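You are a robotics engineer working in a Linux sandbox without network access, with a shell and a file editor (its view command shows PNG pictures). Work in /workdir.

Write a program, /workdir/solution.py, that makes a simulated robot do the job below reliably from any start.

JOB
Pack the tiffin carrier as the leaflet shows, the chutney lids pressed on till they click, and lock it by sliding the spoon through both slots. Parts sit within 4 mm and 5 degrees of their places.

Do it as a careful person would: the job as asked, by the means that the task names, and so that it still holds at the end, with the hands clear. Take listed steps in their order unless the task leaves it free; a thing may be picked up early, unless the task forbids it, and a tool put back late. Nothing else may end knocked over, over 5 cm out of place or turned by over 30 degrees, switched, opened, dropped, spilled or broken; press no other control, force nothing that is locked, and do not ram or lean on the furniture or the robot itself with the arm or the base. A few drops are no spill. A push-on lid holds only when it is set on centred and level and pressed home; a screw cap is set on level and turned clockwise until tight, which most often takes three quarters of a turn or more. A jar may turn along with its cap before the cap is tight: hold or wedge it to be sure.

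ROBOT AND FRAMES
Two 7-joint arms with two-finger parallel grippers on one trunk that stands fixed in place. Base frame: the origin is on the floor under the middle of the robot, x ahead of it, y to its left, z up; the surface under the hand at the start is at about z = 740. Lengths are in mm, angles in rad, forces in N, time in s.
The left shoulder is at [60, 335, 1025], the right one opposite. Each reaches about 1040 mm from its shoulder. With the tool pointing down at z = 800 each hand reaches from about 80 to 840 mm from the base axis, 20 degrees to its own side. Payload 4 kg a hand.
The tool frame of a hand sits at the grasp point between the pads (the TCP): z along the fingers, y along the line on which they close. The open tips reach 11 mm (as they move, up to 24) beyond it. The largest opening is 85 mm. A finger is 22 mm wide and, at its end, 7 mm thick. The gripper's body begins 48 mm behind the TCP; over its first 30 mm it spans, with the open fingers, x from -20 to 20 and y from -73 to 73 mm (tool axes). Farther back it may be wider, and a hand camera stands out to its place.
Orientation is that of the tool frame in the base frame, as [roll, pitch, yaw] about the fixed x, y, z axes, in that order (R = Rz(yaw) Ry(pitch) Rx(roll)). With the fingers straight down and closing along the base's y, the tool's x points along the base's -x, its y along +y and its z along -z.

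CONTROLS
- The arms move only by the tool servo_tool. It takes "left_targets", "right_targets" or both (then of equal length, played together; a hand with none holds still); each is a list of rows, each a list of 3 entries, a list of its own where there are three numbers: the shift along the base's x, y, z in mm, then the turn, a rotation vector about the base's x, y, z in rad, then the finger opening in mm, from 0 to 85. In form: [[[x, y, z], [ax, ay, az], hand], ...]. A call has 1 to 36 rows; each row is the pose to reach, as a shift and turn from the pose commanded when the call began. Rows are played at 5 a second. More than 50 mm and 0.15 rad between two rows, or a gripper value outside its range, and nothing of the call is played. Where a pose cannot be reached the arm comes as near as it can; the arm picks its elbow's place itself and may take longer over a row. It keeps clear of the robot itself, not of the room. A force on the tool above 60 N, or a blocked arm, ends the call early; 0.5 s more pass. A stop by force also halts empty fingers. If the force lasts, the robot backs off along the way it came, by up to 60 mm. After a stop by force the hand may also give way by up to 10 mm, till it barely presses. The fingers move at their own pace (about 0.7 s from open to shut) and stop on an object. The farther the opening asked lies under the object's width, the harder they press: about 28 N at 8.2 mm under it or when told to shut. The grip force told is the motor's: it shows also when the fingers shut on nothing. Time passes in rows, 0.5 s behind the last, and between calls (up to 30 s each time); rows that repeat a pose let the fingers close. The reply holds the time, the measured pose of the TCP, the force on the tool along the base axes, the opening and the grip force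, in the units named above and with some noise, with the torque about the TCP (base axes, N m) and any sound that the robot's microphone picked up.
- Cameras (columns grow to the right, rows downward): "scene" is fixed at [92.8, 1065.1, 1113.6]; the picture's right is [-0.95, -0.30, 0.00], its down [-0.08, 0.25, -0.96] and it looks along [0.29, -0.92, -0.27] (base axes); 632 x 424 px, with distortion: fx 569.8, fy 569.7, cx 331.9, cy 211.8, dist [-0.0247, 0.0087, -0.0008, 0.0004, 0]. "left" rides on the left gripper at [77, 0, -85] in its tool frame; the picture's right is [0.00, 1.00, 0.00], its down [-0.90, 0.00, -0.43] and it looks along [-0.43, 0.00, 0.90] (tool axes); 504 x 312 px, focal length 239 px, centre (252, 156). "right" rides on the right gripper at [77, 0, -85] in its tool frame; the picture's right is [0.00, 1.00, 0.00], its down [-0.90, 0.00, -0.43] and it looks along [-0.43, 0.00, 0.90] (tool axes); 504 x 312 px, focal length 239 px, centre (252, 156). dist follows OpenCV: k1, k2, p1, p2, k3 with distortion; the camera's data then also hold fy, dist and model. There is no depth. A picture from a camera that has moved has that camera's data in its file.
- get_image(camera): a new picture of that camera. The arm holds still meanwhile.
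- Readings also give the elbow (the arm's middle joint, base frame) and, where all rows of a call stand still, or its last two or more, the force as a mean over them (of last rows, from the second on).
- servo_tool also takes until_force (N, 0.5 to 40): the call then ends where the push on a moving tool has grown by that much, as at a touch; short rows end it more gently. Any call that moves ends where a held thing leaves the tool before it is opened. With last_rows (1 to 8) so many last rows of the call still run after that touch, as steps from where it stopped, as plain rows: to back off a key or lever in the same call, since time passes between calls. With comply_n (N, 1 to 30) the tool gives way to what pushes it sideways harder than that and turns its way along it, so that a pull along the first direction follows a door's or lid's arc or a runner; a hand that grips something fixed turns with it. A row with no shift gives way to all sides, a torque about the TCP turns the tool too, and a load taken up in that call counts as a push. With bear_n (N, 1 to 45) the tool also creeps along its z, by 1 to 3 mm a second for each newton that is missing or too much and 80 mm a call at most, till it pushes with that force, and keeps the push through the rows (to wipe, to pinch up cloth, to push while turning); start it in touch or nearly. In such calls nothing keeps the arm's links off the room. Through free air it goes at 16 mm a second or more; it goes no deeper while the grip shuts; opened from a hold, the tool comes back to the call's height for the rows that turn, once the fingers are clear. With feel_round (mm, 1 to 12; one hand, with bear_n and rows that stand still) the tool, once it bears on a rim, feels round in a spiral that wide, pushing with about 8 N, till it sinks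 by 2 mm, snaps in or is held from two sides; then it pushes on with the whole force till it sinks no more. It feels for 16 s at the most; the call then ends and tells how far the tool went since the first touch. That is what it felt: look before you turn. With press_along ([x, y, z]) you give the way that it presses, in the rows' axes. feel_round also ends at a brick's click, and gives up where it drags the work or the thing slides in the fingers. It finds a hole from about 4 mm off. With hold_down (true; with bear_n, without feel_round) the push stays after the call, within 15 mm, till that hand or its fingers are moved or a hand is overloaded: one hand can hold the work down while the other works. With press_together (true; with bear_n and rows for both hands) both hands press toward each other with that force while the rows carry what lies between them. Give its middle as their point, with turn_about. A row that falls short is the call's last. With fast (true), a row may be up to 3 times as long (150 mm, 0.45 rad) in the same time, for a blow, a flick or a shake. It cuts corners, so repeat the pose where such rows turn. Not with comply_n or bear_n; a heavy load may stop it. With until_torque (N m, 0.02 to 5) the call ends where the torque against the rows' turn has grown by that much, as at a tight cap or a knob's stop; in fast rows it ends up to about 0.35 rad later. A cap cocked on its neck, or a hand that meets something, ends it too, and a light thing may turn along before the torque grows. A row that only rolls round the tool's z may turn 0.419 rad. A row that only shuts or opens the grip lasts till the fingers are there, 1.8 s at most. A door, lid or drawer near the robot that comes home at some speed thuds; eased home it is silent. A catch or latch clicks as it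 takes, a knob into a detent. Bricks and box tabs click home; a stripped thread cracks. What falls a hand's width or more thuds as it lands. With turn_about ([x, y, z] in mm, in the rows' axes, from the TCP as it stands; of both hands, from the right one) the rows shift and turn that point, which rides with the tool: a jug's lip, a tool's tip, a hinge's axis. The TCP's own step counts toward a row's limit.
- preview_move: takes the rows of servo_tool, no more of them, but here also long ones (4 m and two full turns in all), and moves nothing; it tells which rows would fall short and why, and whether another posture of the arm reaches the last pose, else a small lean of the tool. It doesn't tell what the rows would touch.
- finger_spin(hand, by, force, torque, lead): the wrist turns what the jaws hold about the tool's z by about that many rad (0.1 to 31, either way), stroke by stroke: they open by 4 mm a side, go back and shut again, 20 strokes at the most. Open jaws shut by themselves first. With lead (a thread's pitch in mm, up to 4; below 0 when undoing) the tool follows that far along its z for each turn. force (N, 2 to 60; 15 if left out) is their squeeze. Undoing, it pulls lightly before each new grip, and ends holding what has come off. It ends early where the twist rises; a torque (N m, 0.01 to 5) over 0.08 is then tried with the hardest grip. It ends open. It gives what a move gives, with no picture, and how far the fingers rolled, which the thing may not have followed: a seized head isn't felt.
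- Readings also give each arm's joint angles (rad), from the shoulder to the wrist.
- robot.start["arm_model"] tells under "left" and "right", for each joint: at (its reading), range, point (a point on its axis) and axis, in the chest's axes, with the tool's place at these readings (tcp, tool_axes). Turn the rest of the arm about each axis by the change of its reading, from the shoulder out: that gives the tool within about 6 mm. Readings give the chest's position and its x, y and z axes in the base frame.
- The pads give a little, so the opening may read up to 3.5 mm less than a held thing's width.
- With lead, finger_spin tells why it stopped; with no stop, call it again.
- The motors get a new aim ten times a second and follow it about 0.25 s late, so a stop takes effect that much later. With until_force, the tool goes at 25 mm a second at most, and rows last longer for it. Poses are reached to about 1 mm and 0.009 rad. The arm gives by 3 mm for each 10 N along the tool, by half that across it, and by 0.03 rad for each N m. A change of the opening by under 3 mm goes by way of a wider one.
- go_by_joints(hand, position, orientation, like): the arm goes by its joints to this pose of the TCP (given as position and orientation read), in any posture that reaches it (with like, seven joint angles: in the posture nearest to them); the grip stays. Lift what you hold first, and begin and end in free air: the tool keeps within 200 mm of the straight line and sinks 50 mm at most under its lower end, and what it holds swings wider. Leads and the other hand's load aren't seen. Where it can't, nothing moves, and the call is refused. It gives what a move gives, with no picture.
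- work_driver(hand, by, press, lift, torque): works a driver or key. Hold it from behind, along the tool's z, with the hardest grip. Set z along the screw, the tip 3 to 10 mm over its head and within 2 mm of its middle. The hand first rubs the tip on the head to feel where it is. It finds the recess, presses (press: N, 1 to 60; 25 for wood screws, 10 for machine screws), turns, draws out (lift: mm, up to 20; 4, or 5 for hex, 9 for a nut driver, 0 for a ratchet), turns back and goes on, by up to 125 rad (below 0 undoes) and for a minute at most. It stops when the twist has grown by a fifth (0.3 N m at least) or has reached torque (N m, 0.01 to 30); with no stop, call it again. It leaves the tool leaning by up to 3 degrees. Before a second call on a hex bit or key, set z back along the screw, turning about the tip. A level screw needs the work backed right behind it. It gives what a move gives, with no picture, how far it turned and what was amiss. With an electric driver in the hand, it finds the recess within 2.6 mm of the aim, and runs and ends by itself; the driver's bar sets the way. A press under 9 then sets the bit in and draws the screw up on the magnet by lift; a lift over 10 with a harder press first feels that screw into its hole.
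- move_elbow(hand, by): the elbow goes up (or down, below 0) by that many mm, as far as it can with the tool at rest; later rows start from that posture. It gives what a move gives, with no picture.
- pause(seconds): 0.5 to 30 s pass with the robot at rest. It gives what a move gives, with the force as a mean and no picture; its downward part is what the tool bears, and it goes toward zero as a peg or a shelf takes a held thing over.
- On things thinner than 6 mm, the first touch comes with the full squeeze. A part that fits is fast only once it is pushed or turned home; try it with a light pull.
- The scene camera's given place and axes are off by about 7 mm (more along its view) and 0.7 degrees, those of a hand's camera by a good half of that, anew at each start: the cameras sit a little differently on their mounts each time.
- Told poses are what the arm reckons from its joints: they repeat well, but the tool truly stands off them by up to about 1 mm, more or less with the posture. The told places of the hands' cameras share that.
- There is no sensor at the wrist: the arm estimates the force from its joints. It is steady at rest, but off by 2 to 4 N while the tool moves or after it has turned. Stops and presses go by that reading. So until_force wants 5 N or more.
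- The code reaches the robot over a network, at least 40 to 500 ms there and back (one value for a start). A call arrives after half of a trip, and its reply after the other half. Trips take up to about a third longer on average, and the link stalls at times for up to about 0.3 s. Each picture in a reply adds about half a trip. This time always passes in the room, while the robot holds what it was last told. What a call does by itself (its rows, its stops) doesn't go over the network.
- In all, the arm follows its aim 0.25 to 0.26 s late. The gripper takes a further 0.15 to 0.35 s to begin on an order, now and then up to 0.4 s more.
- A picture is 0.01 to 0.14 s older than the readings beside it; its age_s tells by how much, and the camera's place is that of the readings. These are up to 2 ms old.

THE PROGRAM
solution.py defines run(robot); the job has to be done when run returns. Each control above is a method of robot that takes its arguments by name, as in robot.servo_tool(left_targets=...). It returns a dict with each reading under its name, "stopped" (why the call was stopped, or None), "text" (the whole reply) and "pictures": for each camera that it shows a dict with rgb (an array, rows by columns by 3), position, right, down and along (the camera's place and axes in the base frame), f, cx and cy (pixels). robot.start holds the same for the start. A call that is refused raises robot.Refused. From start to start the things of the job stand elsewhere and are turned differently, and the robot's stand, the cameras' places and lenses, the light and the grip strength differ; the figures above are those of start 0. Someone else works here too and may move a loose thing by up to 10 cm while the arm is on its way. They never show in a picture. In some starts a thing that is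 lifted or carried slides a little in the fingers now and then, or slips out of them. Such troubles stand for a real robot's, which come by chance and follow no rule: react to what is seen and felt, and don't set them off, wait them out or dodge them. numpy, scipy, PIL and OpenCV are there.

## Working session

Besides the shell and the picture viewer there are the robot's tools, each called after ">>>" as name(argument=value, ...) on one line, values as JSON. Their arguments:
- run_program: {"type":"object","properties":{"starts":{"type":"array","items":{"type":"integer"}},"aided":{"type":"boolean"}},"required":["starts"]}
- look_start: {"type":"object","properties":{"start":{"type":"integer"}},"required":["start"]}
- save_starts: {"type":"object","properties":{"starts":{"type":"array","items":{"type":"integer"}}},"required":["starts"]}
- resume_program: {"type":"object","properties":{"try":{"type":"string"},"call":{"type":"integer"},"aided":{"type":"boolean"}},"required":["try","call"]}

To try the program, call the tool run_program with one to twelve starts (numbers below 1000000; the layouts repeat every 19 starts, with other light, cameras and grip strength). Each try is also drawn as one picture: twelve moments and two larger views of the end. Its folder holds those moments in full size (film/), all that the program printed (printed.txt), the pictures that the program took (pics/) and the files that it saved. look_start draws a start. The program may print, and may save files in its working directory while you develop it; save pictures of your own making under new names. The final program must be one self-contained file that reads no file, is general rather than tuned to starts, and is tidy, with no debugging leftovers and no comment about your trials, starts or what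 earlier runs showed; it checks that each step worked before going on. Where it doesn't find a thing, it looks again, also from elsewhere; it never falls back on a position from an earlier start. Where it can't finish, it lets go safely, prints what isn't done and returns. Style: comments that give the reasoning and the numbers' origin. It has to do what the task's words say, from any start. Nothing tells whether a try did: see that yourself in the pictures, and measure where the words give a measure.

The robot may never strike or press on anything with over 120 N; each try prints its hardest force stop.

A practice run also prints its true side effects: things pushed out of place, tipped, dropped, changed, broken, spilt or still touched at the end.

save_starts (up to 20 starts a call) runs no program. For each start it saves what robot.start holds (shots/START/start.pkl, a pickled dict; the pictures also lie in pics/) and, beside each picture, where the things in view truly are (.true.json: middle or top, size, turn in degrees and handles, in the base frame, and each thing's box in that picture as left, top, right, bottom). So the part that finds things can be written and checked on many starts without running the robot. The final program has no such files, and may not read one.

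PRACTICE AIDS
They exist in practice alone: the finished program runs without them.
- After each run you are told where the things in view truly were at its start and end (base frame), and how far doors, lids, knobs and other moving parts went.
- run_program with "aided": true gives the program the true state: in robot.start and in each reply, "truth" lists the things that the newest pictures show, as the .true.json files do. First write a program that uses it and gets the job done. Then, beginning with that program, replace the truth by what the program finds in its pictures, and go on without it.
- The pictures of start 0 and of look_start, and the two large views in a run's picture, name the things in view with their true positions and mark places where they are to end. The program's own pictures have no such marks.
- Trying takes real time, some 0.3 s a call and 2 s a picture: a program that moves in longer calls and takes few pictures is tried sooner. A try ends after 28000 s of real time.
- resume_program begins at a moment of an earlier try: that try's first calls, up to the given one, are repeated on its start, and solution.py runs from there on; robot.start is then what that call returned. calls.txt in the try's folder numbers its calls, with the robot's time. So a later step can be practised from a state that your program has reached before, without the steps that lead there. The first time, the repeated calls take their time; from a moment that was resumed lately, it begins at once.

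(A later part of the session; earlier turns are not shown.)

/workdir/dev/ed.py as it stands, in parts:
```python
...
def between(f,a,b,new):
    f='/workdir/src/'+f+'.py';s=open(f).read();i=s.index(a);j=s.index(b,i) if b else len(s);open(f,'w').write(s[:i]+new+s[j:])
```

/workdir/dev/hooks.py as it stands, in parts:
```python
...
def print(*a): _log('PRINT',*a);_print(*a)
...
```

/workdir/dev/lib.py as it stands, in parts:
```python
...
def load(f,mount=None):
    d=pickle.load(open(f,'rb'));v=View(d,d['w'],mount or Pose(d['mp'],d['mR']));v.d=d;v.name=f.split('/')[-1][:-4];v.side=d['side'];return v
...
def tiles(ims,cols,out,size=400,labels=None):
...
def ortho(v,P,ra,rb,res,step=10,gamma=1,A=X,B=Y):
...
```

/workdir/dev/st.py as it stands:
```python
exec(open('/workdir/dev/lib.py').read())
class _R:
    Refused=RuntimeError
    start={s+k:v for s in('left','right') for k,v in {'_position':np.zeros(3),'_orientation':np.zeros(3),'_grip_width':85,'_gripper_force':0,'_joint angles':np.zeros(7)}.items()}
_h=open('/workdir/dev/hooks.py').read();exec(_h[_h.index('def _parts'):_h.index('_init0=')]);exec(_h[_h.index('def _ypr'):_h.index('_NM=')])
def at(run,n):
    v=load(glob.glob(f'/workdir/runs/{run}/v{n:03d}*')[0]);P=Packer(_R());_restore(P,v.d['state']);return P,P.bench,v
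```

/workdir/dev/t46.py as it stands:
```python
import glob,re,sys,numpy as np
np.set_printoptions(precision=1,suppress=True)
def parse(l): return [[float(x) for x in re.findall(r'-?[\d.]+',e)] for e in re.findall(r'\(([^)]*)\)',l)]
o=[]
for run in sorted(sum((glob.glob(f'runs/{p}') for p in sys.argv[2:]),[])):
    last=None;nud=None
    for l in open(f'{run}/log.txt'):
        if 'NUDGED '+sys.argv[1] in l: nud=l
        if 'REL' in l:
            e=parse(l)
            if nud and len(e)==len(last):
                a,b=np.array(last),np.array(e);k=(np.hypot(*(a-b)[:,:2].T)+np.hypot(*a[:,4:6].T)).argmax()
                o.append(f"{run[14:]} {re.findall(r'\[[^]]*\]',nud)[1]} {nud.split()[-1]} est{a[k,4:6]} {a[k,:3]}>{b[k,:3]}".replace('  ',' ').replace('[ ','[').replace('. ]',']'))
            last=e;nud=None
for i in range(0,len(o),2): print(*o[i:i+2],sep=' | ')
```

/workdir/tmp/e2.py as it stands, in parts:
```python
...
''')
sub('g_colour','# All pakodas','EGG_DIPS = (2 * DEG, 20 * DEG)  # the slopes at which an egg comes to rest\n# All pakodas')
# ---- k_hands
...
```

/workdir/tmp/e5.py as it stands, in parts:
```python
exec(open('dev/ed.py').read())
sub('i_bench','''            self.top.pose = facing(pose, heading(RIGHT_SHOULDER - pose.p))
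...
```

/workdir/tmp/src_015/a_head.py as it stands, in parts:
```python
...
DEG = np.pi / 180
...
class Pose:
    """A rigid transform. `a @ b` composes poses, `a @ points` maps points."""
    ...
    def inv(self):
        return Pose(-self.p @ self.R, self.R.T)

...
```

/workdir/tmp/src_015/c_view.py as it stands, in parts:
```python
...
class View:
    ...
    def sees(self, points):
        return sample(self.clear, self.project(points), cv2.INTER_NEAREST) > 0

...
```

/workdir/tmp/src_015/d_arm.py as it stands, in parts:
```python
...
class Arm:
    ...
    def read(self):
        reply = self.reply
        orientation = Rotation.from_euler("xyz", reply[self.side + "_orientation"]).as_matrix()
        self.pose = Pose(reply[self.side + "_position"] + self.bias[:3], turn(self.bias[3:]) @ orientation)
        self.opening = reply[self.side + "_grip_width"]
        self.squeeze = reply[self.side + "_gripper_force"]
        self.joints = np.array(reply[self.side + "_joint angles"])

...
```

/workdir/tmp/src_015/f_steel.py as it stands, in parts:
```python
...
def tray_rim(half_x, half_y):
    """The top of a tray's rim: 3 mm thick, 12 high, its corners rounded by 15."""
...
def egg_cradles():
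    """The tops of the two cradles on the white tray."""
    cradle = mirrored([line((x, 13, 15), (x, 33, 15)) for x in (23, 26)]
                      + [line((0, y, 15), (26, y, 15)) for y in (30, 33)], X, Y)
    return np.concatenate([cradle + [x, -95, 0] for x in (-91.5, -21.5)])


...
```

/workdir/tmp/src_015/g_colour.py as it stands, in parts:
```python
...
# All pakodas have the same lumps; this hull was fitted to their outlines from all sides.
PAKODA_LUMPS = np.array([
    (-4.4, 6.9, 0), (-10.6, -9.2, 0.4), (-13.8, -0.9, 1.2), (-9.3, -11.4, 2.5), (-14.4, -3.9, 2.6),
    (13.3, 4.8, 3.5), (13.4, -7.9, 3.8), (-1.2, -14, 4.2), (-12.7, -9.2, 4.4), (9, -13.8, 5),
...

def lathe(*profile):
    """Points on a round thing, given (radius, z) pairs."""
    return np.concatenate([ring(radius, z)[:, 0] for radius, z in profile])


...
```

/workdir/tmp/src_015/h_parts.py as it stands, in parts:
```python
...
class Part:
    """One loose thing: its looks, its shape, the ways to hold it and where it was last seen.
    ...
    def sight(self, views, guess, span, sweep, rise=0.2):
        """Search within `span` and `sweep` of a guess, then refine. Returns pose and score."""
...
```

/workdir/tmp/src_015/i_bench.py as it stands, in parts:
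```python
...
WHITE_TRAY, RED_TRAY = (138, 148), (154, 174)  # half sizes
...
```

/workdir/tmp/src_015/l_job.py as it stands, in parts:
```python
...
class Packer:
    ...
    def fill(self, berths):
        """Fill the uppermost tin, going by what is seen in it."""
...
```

View /workdir/tmp/a.png

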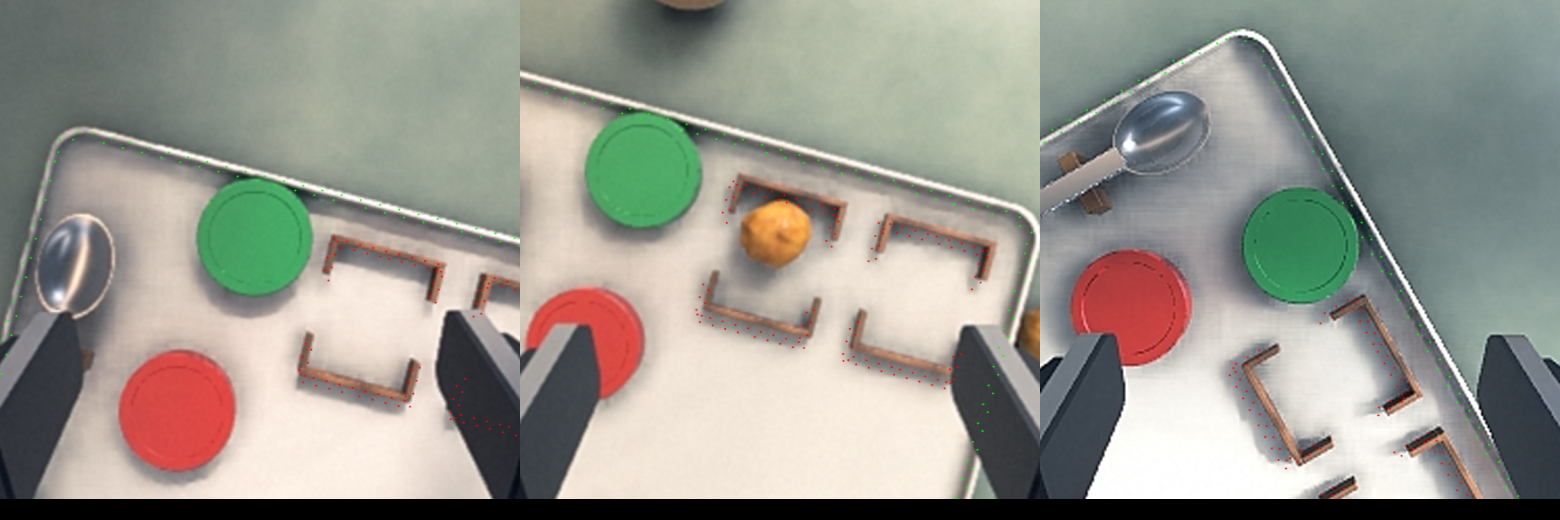

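```bash
cd /workdir && cat > dev/t48.py <<'E'
exec(open('dev/st.py').read())
rim=tray_rim(*WHITE_TRAY);cr=egg_cradles();O=[]
for f in sorted(glob.glob('runs/015_start*/v*look_at*'))[::9]:
    v=load(f);T=Pose(*v.d['state']['trays'][WHITE_TRAY])
    if v.camera.p[2]>1060 or v.camera.R[2,2]>-.95 or v.sees(T@cr[:,0]).mean()<.9 or v.sees(T@rim[:,0]).mean()<.35: continue
    a,s=Part('t',rim[:,0],1,model=lambda e:rim[::3]).sight([v],T,6,0);o=[*(T.inv@a.p)[:2],(T.inv@a).yaw/DEG,s]
    for c in np.split(cr,2):
        b,s=Part('t',c[:,0],1,model=lambda e:c).sight([v],a,4,0);m=c[:,0].mean(0);o+=[*(a.inv@(b@m)-m)[:2],s]
    O.append(o)
O=np.array(O);print(len(O));print(np.percentile(O,[5,25,50,75,95],axis=0))
E
python dev/t48.py; cat dev/t26.py; python dev/t26.py '015*' | tail -40; python dev/t46.py pakoda '015*'
```

```text
8
[[-3.76 -2.89 -0.1   0.32 -3.49 -2.94  0.46 -3.03 -2.84  0.49]
 [-1.57 -1.79  0.04  0.37 -2.95 -2.46  0.48 -2.34 -2.    0.52]
 [-1.39 -1.11  0.51  0.45 -1.72 -1.9   0.49 -0.78 -1.31  0.57]
 [ 0.28 -0.26  0.79  0.48 -0.11 -0.33  0.55  0.28  1.41  0.59]
 [ 3.06  0.98  0.89  0.6   1.56  1.33  0.61  1.02  2.53  0.6 ]]
import glob,re,sys,numpy as np
for run in sorted(sum((glob.glob(f'runs/{p}') for p in sys.argv[1:]),[])):
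    n=0;plan=None
    for l in open(f'{run}/log.txt'):
        if 'PLAN pakoda' in l: plan=l.split('pakoda')[1].split('goal')[0];gz=float(re.findall(r'\[([^\]]*)\]',l)[1].split()[2])-752.5;held=[];g=''
        if 'held pakoda' in l: held.append(l.split('err')[1].split(']')[1].split('dip')[0].replace(' yaw ','').replace(' ttilt ','/'))
        if ' grip ' in l and plan and not held: g=l.split('->')[1].split('F')[0]
        if 'sight pakoda' in l and plan and not held and 'err' in l: y0=l.split('yaw')[2].split()[0]
        if 'slipped' in l and plan: print(run[5:],plan,g,'SLIP',held)
        if 'REL red' in l:
            e=re.findall(r'\(([^|]*)\|',l)
            if len(e)>n and plan: print(run[5:].replace('_start',':'),plan.replace('direct ',''),f'drop {gz:.0f}',g,'|',y0,'|',*held[::2],'->',e[-1]);plan=None
            n=len(e)
015:52  left 24.6 [180 -22   0]  drop 10  26.8 12.5  | 1.9 | 1.4/0  -> -1.0,-1.0 -1d t0
015:52  left 16.5 [-10   0   0]  drop 8  26.8 15.1  | 3.2 | 5.1/1  -> 1.1,2.9 -6d t0
015:52  left 17.8 [0 0 0]  drop 8  26.8 17.3  | 1.8 | -1.6/2  -> 1.0,-1.1 0d t0
015:53  left 24.3 [ -5 -22   0]  drop 10  27.6 13.6  | 2.8 | -1.4/7  -> 1.1,3.4 -1d t0
015:53  right 26.6 [180 -22   0]  drop 12  26.9 13.4  | 1.3 | 2.2/1  -> 0.8,-2.4 -0d t0
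015:53  right 24.8 [  0 -22   0]  drop 12  27.6 13.8  | -0.1 | -2.8/3  -> 0.6,3.3 2d t0
015:53  left 24.1 [-175  -22    0]  drop 10  26.9 10.8  | 3.6 | 0.7/3  -> -1.0,0.5 3d t0
015:57  left 24.3 [  0 -22   0]  drop 12  28.2 12.9  | 0.2 | -0.4/0  -> 0.1,2.6 -3d t0
015:57  left 28.8 [180 -22   0]  drop 12  26.2 11.3  | 1.0 | 2.4/0  -> 1.7,-2.9 -2d t0
015:57  left 33.3 [175 -22   0]  drop 7  27.2 17.2  | -164.5 | -165.9/2  -> 0.9,2.7 -14d t0
015:57  right 23.9 [180 -22   0]  drop 10  26.2 12.2  | 2.1 | 2.9/1  -> -0.5,-1.9 0d t0
015:57  right 16.6 [-175    0    0]  drop 8  28.2 14.3  | -0.5 | -0.7/2  -> -1.4,0.5 2d t0
015:57  left 25.7 [0 0 0]  drop 4  25.6 12.9  | -0.1 | -0.2/1  -> 0.9,-2.7 7d t0
015:60  left 25.5 [  0 -22   0]  drop 12  28.1 9.8  | -1.3 | -2.8/2  -> -1.2,3.6 1d t0
015:60  right 24.4 [  5 -22   0]  drop 10  28.4 8.7  | -7.1 | -7.6/2  -> 1.8,-1.4 9d t0
015:60  left 25.1 [175 -22   0]  drop 10  26.8 6.2  | 0.7 | 5.2/3  -> -1.3,-1.7 -6d t0
015:60  left 24.3 [  5 -22   0]  drop 10  28.1 8.9  | 0.5 | 1.4/1  -> 1.9,0.0 -1d t0
015:60  left 16.5 [10  0  0]  drop 8  27.5 7.3  | -4.0 | -3.9/3  -> 0.7,3.0 5d t0
015:60  left 12.3 [0 0 0]  drop 8  27.5 8.3  | -1.3 | -2.6/1  -> 0.7,0.4 6d t0
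015:64  left 25.9 [  0 -22   0]  drop 12  28.1 14.3  | 0.8 | 0.8/2  -> 2.8,2.4 -0d t0
015:64  right 25.0 [  0 -22   0]  drop 12  28.1 15.1  | -0.1 | -1.5/1  -> -0.5,1.4 1d t0
015:64  right 23.3 [180 -22   0]  drop 12  25.9 11.5  | 2.5 | 1.5/1  -> -1.0,-1.2 -0d t0
015:64  left 22.6 [  0 -22   0]  drop 10  27.6 13.4  | -0.4 | -3.3/8  -> 0.8,4.0 1d t0
015:64  left 12.8 [0 0 0]  drop 8  27.1 14.6  | -1.7 | -1.4/1  -> 0.0,2.8 3d t0
015:64  left 12.4 [0 0 0]  drop 8  27.6 14.2  | 4.8 | 4.9/1  -> 2.0,0.2 -5d t0
015_start66  left direct 24.0 [180 -22   0]   27.2 8.4  SLIP []
015:66  left 22.1 [  0 -22   0]  drop 10  27.5 9.0  | -0.6 | -4.1/5  -> 0.9,1.2 5d t0
015:66  left 24.0 [  0 -22   0]  drop 12  28.5 11.3  | 3.1 | 2.5/1  -> 0.4,2.4 -2d t0
015:66  right 24.2 [ -5 -22   0]  drop 10  28.0 11.7  | -1.1 | -0.2/1  -> 1.4,-0.1 -0d t0
015_start66  left direct 27.9 [180 -22   0]   26.8 5.7  SLIP []
015:66  left 27.9 [180 -22   0]  drop 10  26.8 5.7  | -135.5 | -> 9.5,-3.3 -30d t120
015:66  left 12.3 [0 0 0]  drop 8  27.5 11.6  | 1.5 | 0.1/2  -> -0.4,1.5 4d t0
015:66  left 12.4 [0 0 0]  drop 8  27.5 11.3  | 0.8 | -2.8/0  -> -0.9,1.4 4d t0
015:67  left 25.0 [180 -22   0]  drop 12  26.4 7.4  | 1.6 | 1.7/1  -> 0.4,0.4 -2d t0
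015:67  right 25.4 [  0 -22   0]  drop 12  28.1 10.7  | 0.0 | -1.8/5  -> 2.4,0.7 -0d t0
015:67  left 33.7 [-165   22    0]  drop 12  28.1 9.8  | -7.9 | -6.6/3  -> -4.2,4.2 6d t0
015:67  left 24.5 [  0 -22   0]  drop 10  28.1 10.4  | -0.2 | -1.7/5  -> -0.0,3.3 5d t0
015:67  left 14.9 [-175    0    0]  drop 8  27.6 10.1  | 2.9 | 1.0/1  -> -0.1,2.8 1d t0
015_start67  left direct 24.2 [0 0 0]   27.2 10.0  SLIP ['-1.4/1 ', '-1.6/0 ']
015:67  left 24.2 [0 0 0]  drop 8  27.2 10.0  | -2.0 | -1.4/1  -> 3.7,-2.0 4d t0
52 [-168 -22  0] 10.0 est[-0.5 -2.4] [-1.1 -3.4 -1]>[0. -1.7 0] | 52 [-12 -8  0] 9.4 est[1.3 2.8] [1.1 2.9 -6]>[0.9 -0.1 -6]
53 [7 -23  0] 16.9 est[1.6 3.6] [1.1 3.4 -1]>[0.3 0.3 -1] | 53 [-3 -23  0] 18.9 est[1. 2.8] [0.6 3.3 2]>[0.6 -0.3 2]
53 [169 -22  0] 18.5 est[-1.1 2.2] [-1.  0.5 3]>[-1.  0.5 3] | 57 [3 -22  0] 8.4 est[0.6 3] [0.1 2.6 -3]>[0.8 2. -3]
57 [9 -22  0] 7.1 est[0.3 2.2] [0.8 2. -3]>[0.8 2. -3] | 57 [10 -22  0] 8.6 est[0.2 2.2] [0.8 2. -3]>[0.2 1.9 -3]
57 [173 -23  0] 23.2 est[1.4 -1.8] [1.7 -2.9 -2]>[1.3 -2. -1] | 57 [-179 -23  0] 22.4 est[1.3 -1.8] [1.3 -2. -1]>[1. -1. -1.]
57 [-161 -23  0] 18.8 est[1.5 2.5] [0.9  2.7 -14]>[0.2  1.9 -14] | 57 [38 8 0] 5.0 est[3.1 1.5] [0.2  1.9 -14]>[0.2  1.9 -14]
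57 [-134  -8  8] 15.4 est[3. 3.7] [0.2  1.9 -14]>[0.2  1.9 -14] | 57 [10 -8 0] 10.2 est[1. -2.5] [0.9 -2.7 7]>[-1.4 1.7 7]
57 [-173  -7  0] 6.5 est[-0.8 2.2] [-1.2 0.8 2]>[0.6 -0.6 2] | 60 [3 -23  0] 7.4 est[0.1 4.2] [-1.2 3.6 1]>[-1.2 3.6 1]
60 [6 -23  0] 7.3 est[-0.  4.1] [-1.2 3.6 1]>[-0.3 3.3 1] | 60 [3 -23  0] 7.1 est[0. 3.8] [-0.3 3.3 1]>[-0.3 3.3 1]
60 [156  8  0] 6.8 est[2.5 -1.5] [1.8 -1.4 9]>[-0.3 -0.5 9] | 60 [-154  -8  8] 10.9 est[-0.4 3.6] [-0.3 3.3 1]>[-0.3 3.3 1]
60 [21 8 0] 9.4 est[0.3 4.4] [-0.3 3.3 1]>[-0.3 3.3 1] | 60 [174  8 -4] 6.2 est[2.5 0.1] [1.9 0. -1]>[-0.3 -0.5 -1]
60 [-160  -8  8] 15.4 est[0.5 4.2] [-0.3 3.3 1]>[-0.3 3.3 1] | 60 [-16 -8  0] 10.1 est[1.9 3] [0.7 3. 5]>[1. 1. 4.]
64 [-167  8  0] 11.6 est[2.8 3.1] [2.8 2.4 -0]>[1.5 2. -0] | 64 [26 -8 8] 18.3 est[1.7 2.8] [1.5 2. -0]>[1.5 2. -0]
64 [4 -22  0] 15.6 est[1. 2.2] [1.5 2. -0]>[1.  1.2 -0] | 64 [-5 -22  0] 6.7 est[0.2 4] [0.8 4. 1]>[-0.9 0.8 1]
64 [-106  4  -4] 5.5 est[0.7 2.4] [-0.5 2.2 -0]>[-0.4 -0.1 -0] | 66 [3 -23  0] 7.4 est[0. 2.2] [0.4 2.4 -2]>[-0.4 1.9 -2]
66 [-29  8 -4] 5.4 est[12. 0.] [9.5 -3.3 -30]>[-2.7 -3.5 -38] | 66 [170 -22  0] 12.7 est[-1.3 -2.7] [-2.7 -3.5 -38]>[-3.8  3.1 -36]
66 [-180 -22  0] 25.1 est[-2.2 5.4] [-3.8  3.1 -36]>[-5.6  0.5 -41] | 66 [-172  8  4] 5.8 est[-4.6 2.4] [-5.6  0.5 -41]>[-5.6  0.5 -41]
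66 [-173  -7  0] 6.5 est[-4.9 2.1] [-5.6  0.5 -41]>[-6.4 -0. -41] | 67 [17 8 4] 4.5 est[-7.7 -1.2] [0.4 0.4 -2]>[-0.4 -0.2 -1]
67 [-150  -4  8] 10.7 est[2.7 1.1] [2.4 0.7 -0]>[-1.4 -1. -0] | 67 [-170  22  0] 15.6 est[-4.  5.3] [-4.2 4.2 6]>[-3.9 0.7 6]
67 [-14 -23  0] 6.2 est[0.9 5.3] [-0.  3.3 5]>[0.1 2.3 5] | 67 [-19 -22  0] 6.8 est[-4.5 0.4] [-3.9 0.7 6]>[-3.9 0.7 6]
67 [-16 -22  0] 9.9 est[-4.3 0.4] [-3.9 0.7 6]>[-3.9 0.7 6] | 67 [-17 -4 -8] 11.3 est[-5.7 2.2] [0.4 0.4 -1]>[1. -0.4 -1]
67 [-166  -7  0] 10.5 est[-1.9 3.2] [-0.1 2.8 1]>[0.7 -0.7 1] | 67 [-23  8  0] 5.3 est[3.6 -2] [3.7 -2.  4]>[-3.2 -0.5 4]
```

```bash
cd /workdir && cat dev/ed.py && cat > /tmp/e1.py <<'E'
exec(open('dev/ed.py').read())
import pickle,numpy as np,textwrap
V=pickle.load(open('tmp/hull0_48.pkl','rb'))[0];V=V+[0,0,12];V=V[np.argsort(V[:,2])];print(V.min(0),V.max(0),V[:8],V[-8:])
f=lambda x:('%.1f'%x).replace('-0.0','0').removesuffix('.0')
body=textwrap.fill(', '.join('('+',_'.join(map(f,v))+')' for v in V)+'])',116,initial_indent='    ',subsequent_indent='    ').replace('_',' ')
between('g_colour','PAKODA_LUMPS = np.array([','\n\n\ndef lathe','PAKODA_LUMPS = np.array([\n'+body+'\nPAKODA_MIDDLE = 12 * Z')
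E
python /tmp/e1.py; sed -n 5,22p src/g_colour.py; grep -ln "upr.pkl" dev/*.py
```

```text
def sub(f,a,b,n=1):
    f='/workdir/src/'+f+'.py';s=open(f).read();assert a in s,(f,a);open(f,'w').write(s.replace(a,b) if n==0 else s.replace(a,b,n))
def between(f,a,b,new):
    f='/workdir/src/'+f+'.py';s=open(f).read();i=s.index(a);j=s.index(b,i) if b else len(s);open(f,'w').write(s[:i]+new+s[j:])
[-1.61492847e+01 -1.46575657e+01  1.04535814e-02] [15.96696995 14.16471329 23.55674951] [[ 1.11970703e+01  2.59200763e+00  1.04535814e-02]
 [ 1.25083766e+01 -2.62695400e+00  2.33034089e-01]
 [-2.79241820e-02  9.14329507e+00  2.99777986e-01]
 [-1.25357030e+01 -6.10550187e+00  3.95760065e-01]
 [-1.40358344e+00 -1.11966839e+01  4.26427624e-01]
 [ 7.39677242e+00  7.29170959e+00  4.45857598e-01]
 [ 1.12170605e+01 -7.10411991e+00  5.85389192e-01]
 [-5.02852502e+00  8.40621538e+00  6.69572858e-01]] [[-12.75218556   3.3514875   16.30029448]
 [ -2.78968368  -9.47589783  18.98853862]
 [  3.70044813 -10.00885267  19.51165019]
 [  8.14503669  -6.43749622  19.62881632]
 [  6.19576365   4.3129606   20.46623654]
 [ -4.28882171   4.7675877   21.72764517]
 [ -5.71142665  -2.4333285   22.23422977]
 [ -3.56267866  -0.25263387  23.55674951]]
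EGG_DIPS = (2 * DEG, 20 * DEG)  # the slopes at which an egg comes to rest
# All pakodas have the same lumps; this hull was fitted to their outlines from all sides.
PAKODA_LUMPS = np.array([
    (11.2, 2.6, 0), (12.5, -2.6, 0.2), (0, 9.1, 0.3), (-12.5, -6.1, 0.4), (-1.4, -11.2, 0.4), (7.4, 7.3, 0.4),
    (11.2, -7.1, 0.6), (-5, 8.4, 0.7), (-13.4, -0.5, 0.7), (-10.2, -10.5, 1.5), (14.4, -1.8, 3.1), (13, 4.6, 3.4),
    (-11.9, 6.5, 3.7), (-4.9, -13.2, 4), (-5.7, 11.5, 4.7), (6.9, -14, 5), (-16.1, 1.9, 5.9), (-13.1, -8.3, 6.1),
    (9.7, -13.5, 6.7), (12.9, -10.3, 7.1), (6.9, -14.7, 7.6), (5.5, 13.9, 7.7), (9, 12.6, 8.9), (-11.6, 9.8, 9.2),
    (-4.1, 13.8, 9.4), (-16, -0.1, 10), (-8.6, -12.1, 10), (15.9, 3, 10.4), (6.5, 14.2, 10.8), (16, -5, 11.7),
    (11, -12.3, 11.9), (-13.8, 6.9, 12.3), (-1.3, -13.7, 12.3), (-13, -6, 13.2), (-14.5, -1.9, 14.1),
    (9.6, 10.3, 14.2), (-5.3, 12.5, 14.6), (15.3, 2.4, 14.9), (-10.1, 8.8, 16), (1.8, 12.6, 16.1),
    (-12.8, 3.4, 16.3), (-2.8, -9.5, 19), (3.7, -10, 19.5), (8.1, -6.4, 19.6), (6.2, 4.3, 20.5), (-4.3, 4.8, 21.7),
    (-5.7, -2.4, 22.2), (-3.6, -0.3, 23.6)])
PAKODA_MIDDLE = 12 * Z


def lathe(*profile):
    """Points on a round thing, given (radius, z) pairs."""
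    return np.concatenate([ring(radius, z)[:, 0] for radius, z in profile])
dev/t43.py
dev/t44.py
```

```bash
cd /workdir && cat > dev/t48.py <<'E'
exec(open('dev/st.py').read())
rim=tray_rim(*WHITE_TRAY);cr=egg_cradles();ims=[]
for run in sorted(glob.glob('runs/015_start*')):
  O=[]
  for f in sorted(glob.glob(run+'/v*look_at*')):
    v=load(f);T=Pose(*v.d['state']['trays'][WHITE_TRAY])
    if v.camera.p[2]>1060 or v.camera.R[2,2]>-.95 or v.sees(T@cr[:,0]).mean()<.95 or len(O)>3: continue
    a,s=Part('t',cr[:,0],1,model=lambda e:cr).sight([v],T,6,0);m=cr[:,0].mean(0);o=[*(T.inv@(a@m)-m)[:2],(T.inv@a).yaw/DEG,s]
    O.append(o);last=(v,a)
  if O:
    print(run[-2:],*np.array(O).round(1));v,a=last
    ims.append(ortho(v,a@Pose(12*Z),(-150,150),(-160,-55),.5,0))
    for x in(-138,-135,135,138): ims[-1][::6,int((x+150)*2)]=(0,0,255)
    for y in(-148,-145): ims[-1][int((y+160)*2),::6]=(0,0,255)
tiles(ims[:8],2,'tmp/a.png',(601,211))
E
python dev/t48.py
```

```text
52 [-1.4 -1.5 -0.7  0.6] [-3.  -1.7 -0.7  0.6]
53 [-4.9 -7.7  0.   0.6] [-0.4 -2.9  0.2  0.5] [-0.5 -3.   0.2  0.6] [-2.5 -4.5  0.2  0.6]
57 [-5.8 -7.  -0.3  0.6] [-2.8 -4.3 -0.3  0.6]
58 [-5.2 -0.2 -0.2  0.6] [ 1.  -0.5 -0.   0.6] [-5.5 -1.9 -0.3  0.6] [-5.5 -0.1 -0.1  0.6]
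59 [-1.1  1.4  0.4  0.5] [-2.1  3.  -0.4  0.5] [-1.7  3.5  0.5  0.5]
60 [-4.3 -2.3 -0.3  0.5] [-3.8 -4.6 -0.1  0.4] [-3.5  0.5 -0.2  0.6] [-0.5 -3.1 -0.   0.5]
61 [ 1.  -3.   0.   0.6] [ 1.  -3.1  0.   0.6]
62 [-1.4 -1.7  0.7  0.6] [-1.5 -4.1  0.9  0.6] [-2.9 -5.1  0.9  0.6] [-2.9 -4.7  0.9  0.5]
63 [ 0.2 -1.1  0.6  0.4] [ 0.4 -0.2  0.4  0.6] [-0.1  0.3 -0.2  0.6] [-0.   0.8  0.7  0.6]
64 [-3.8 -5.7 -0.2  0.5] [-5.9 -3.6  0.3  0.5] [-6.1 -5.2  0.4  0.5]
66 [-3.9 -2.7 -0.3  0.4] [-1.5 -3.7  0.   0.6] [-2.5 -4.9 -0.1  0.5]
67 [-0.8 -1.3  0.6  0.4] [-2.7 -1.7  0.6  0.5] [-0.4 -0.7  0.6  0.6]
```

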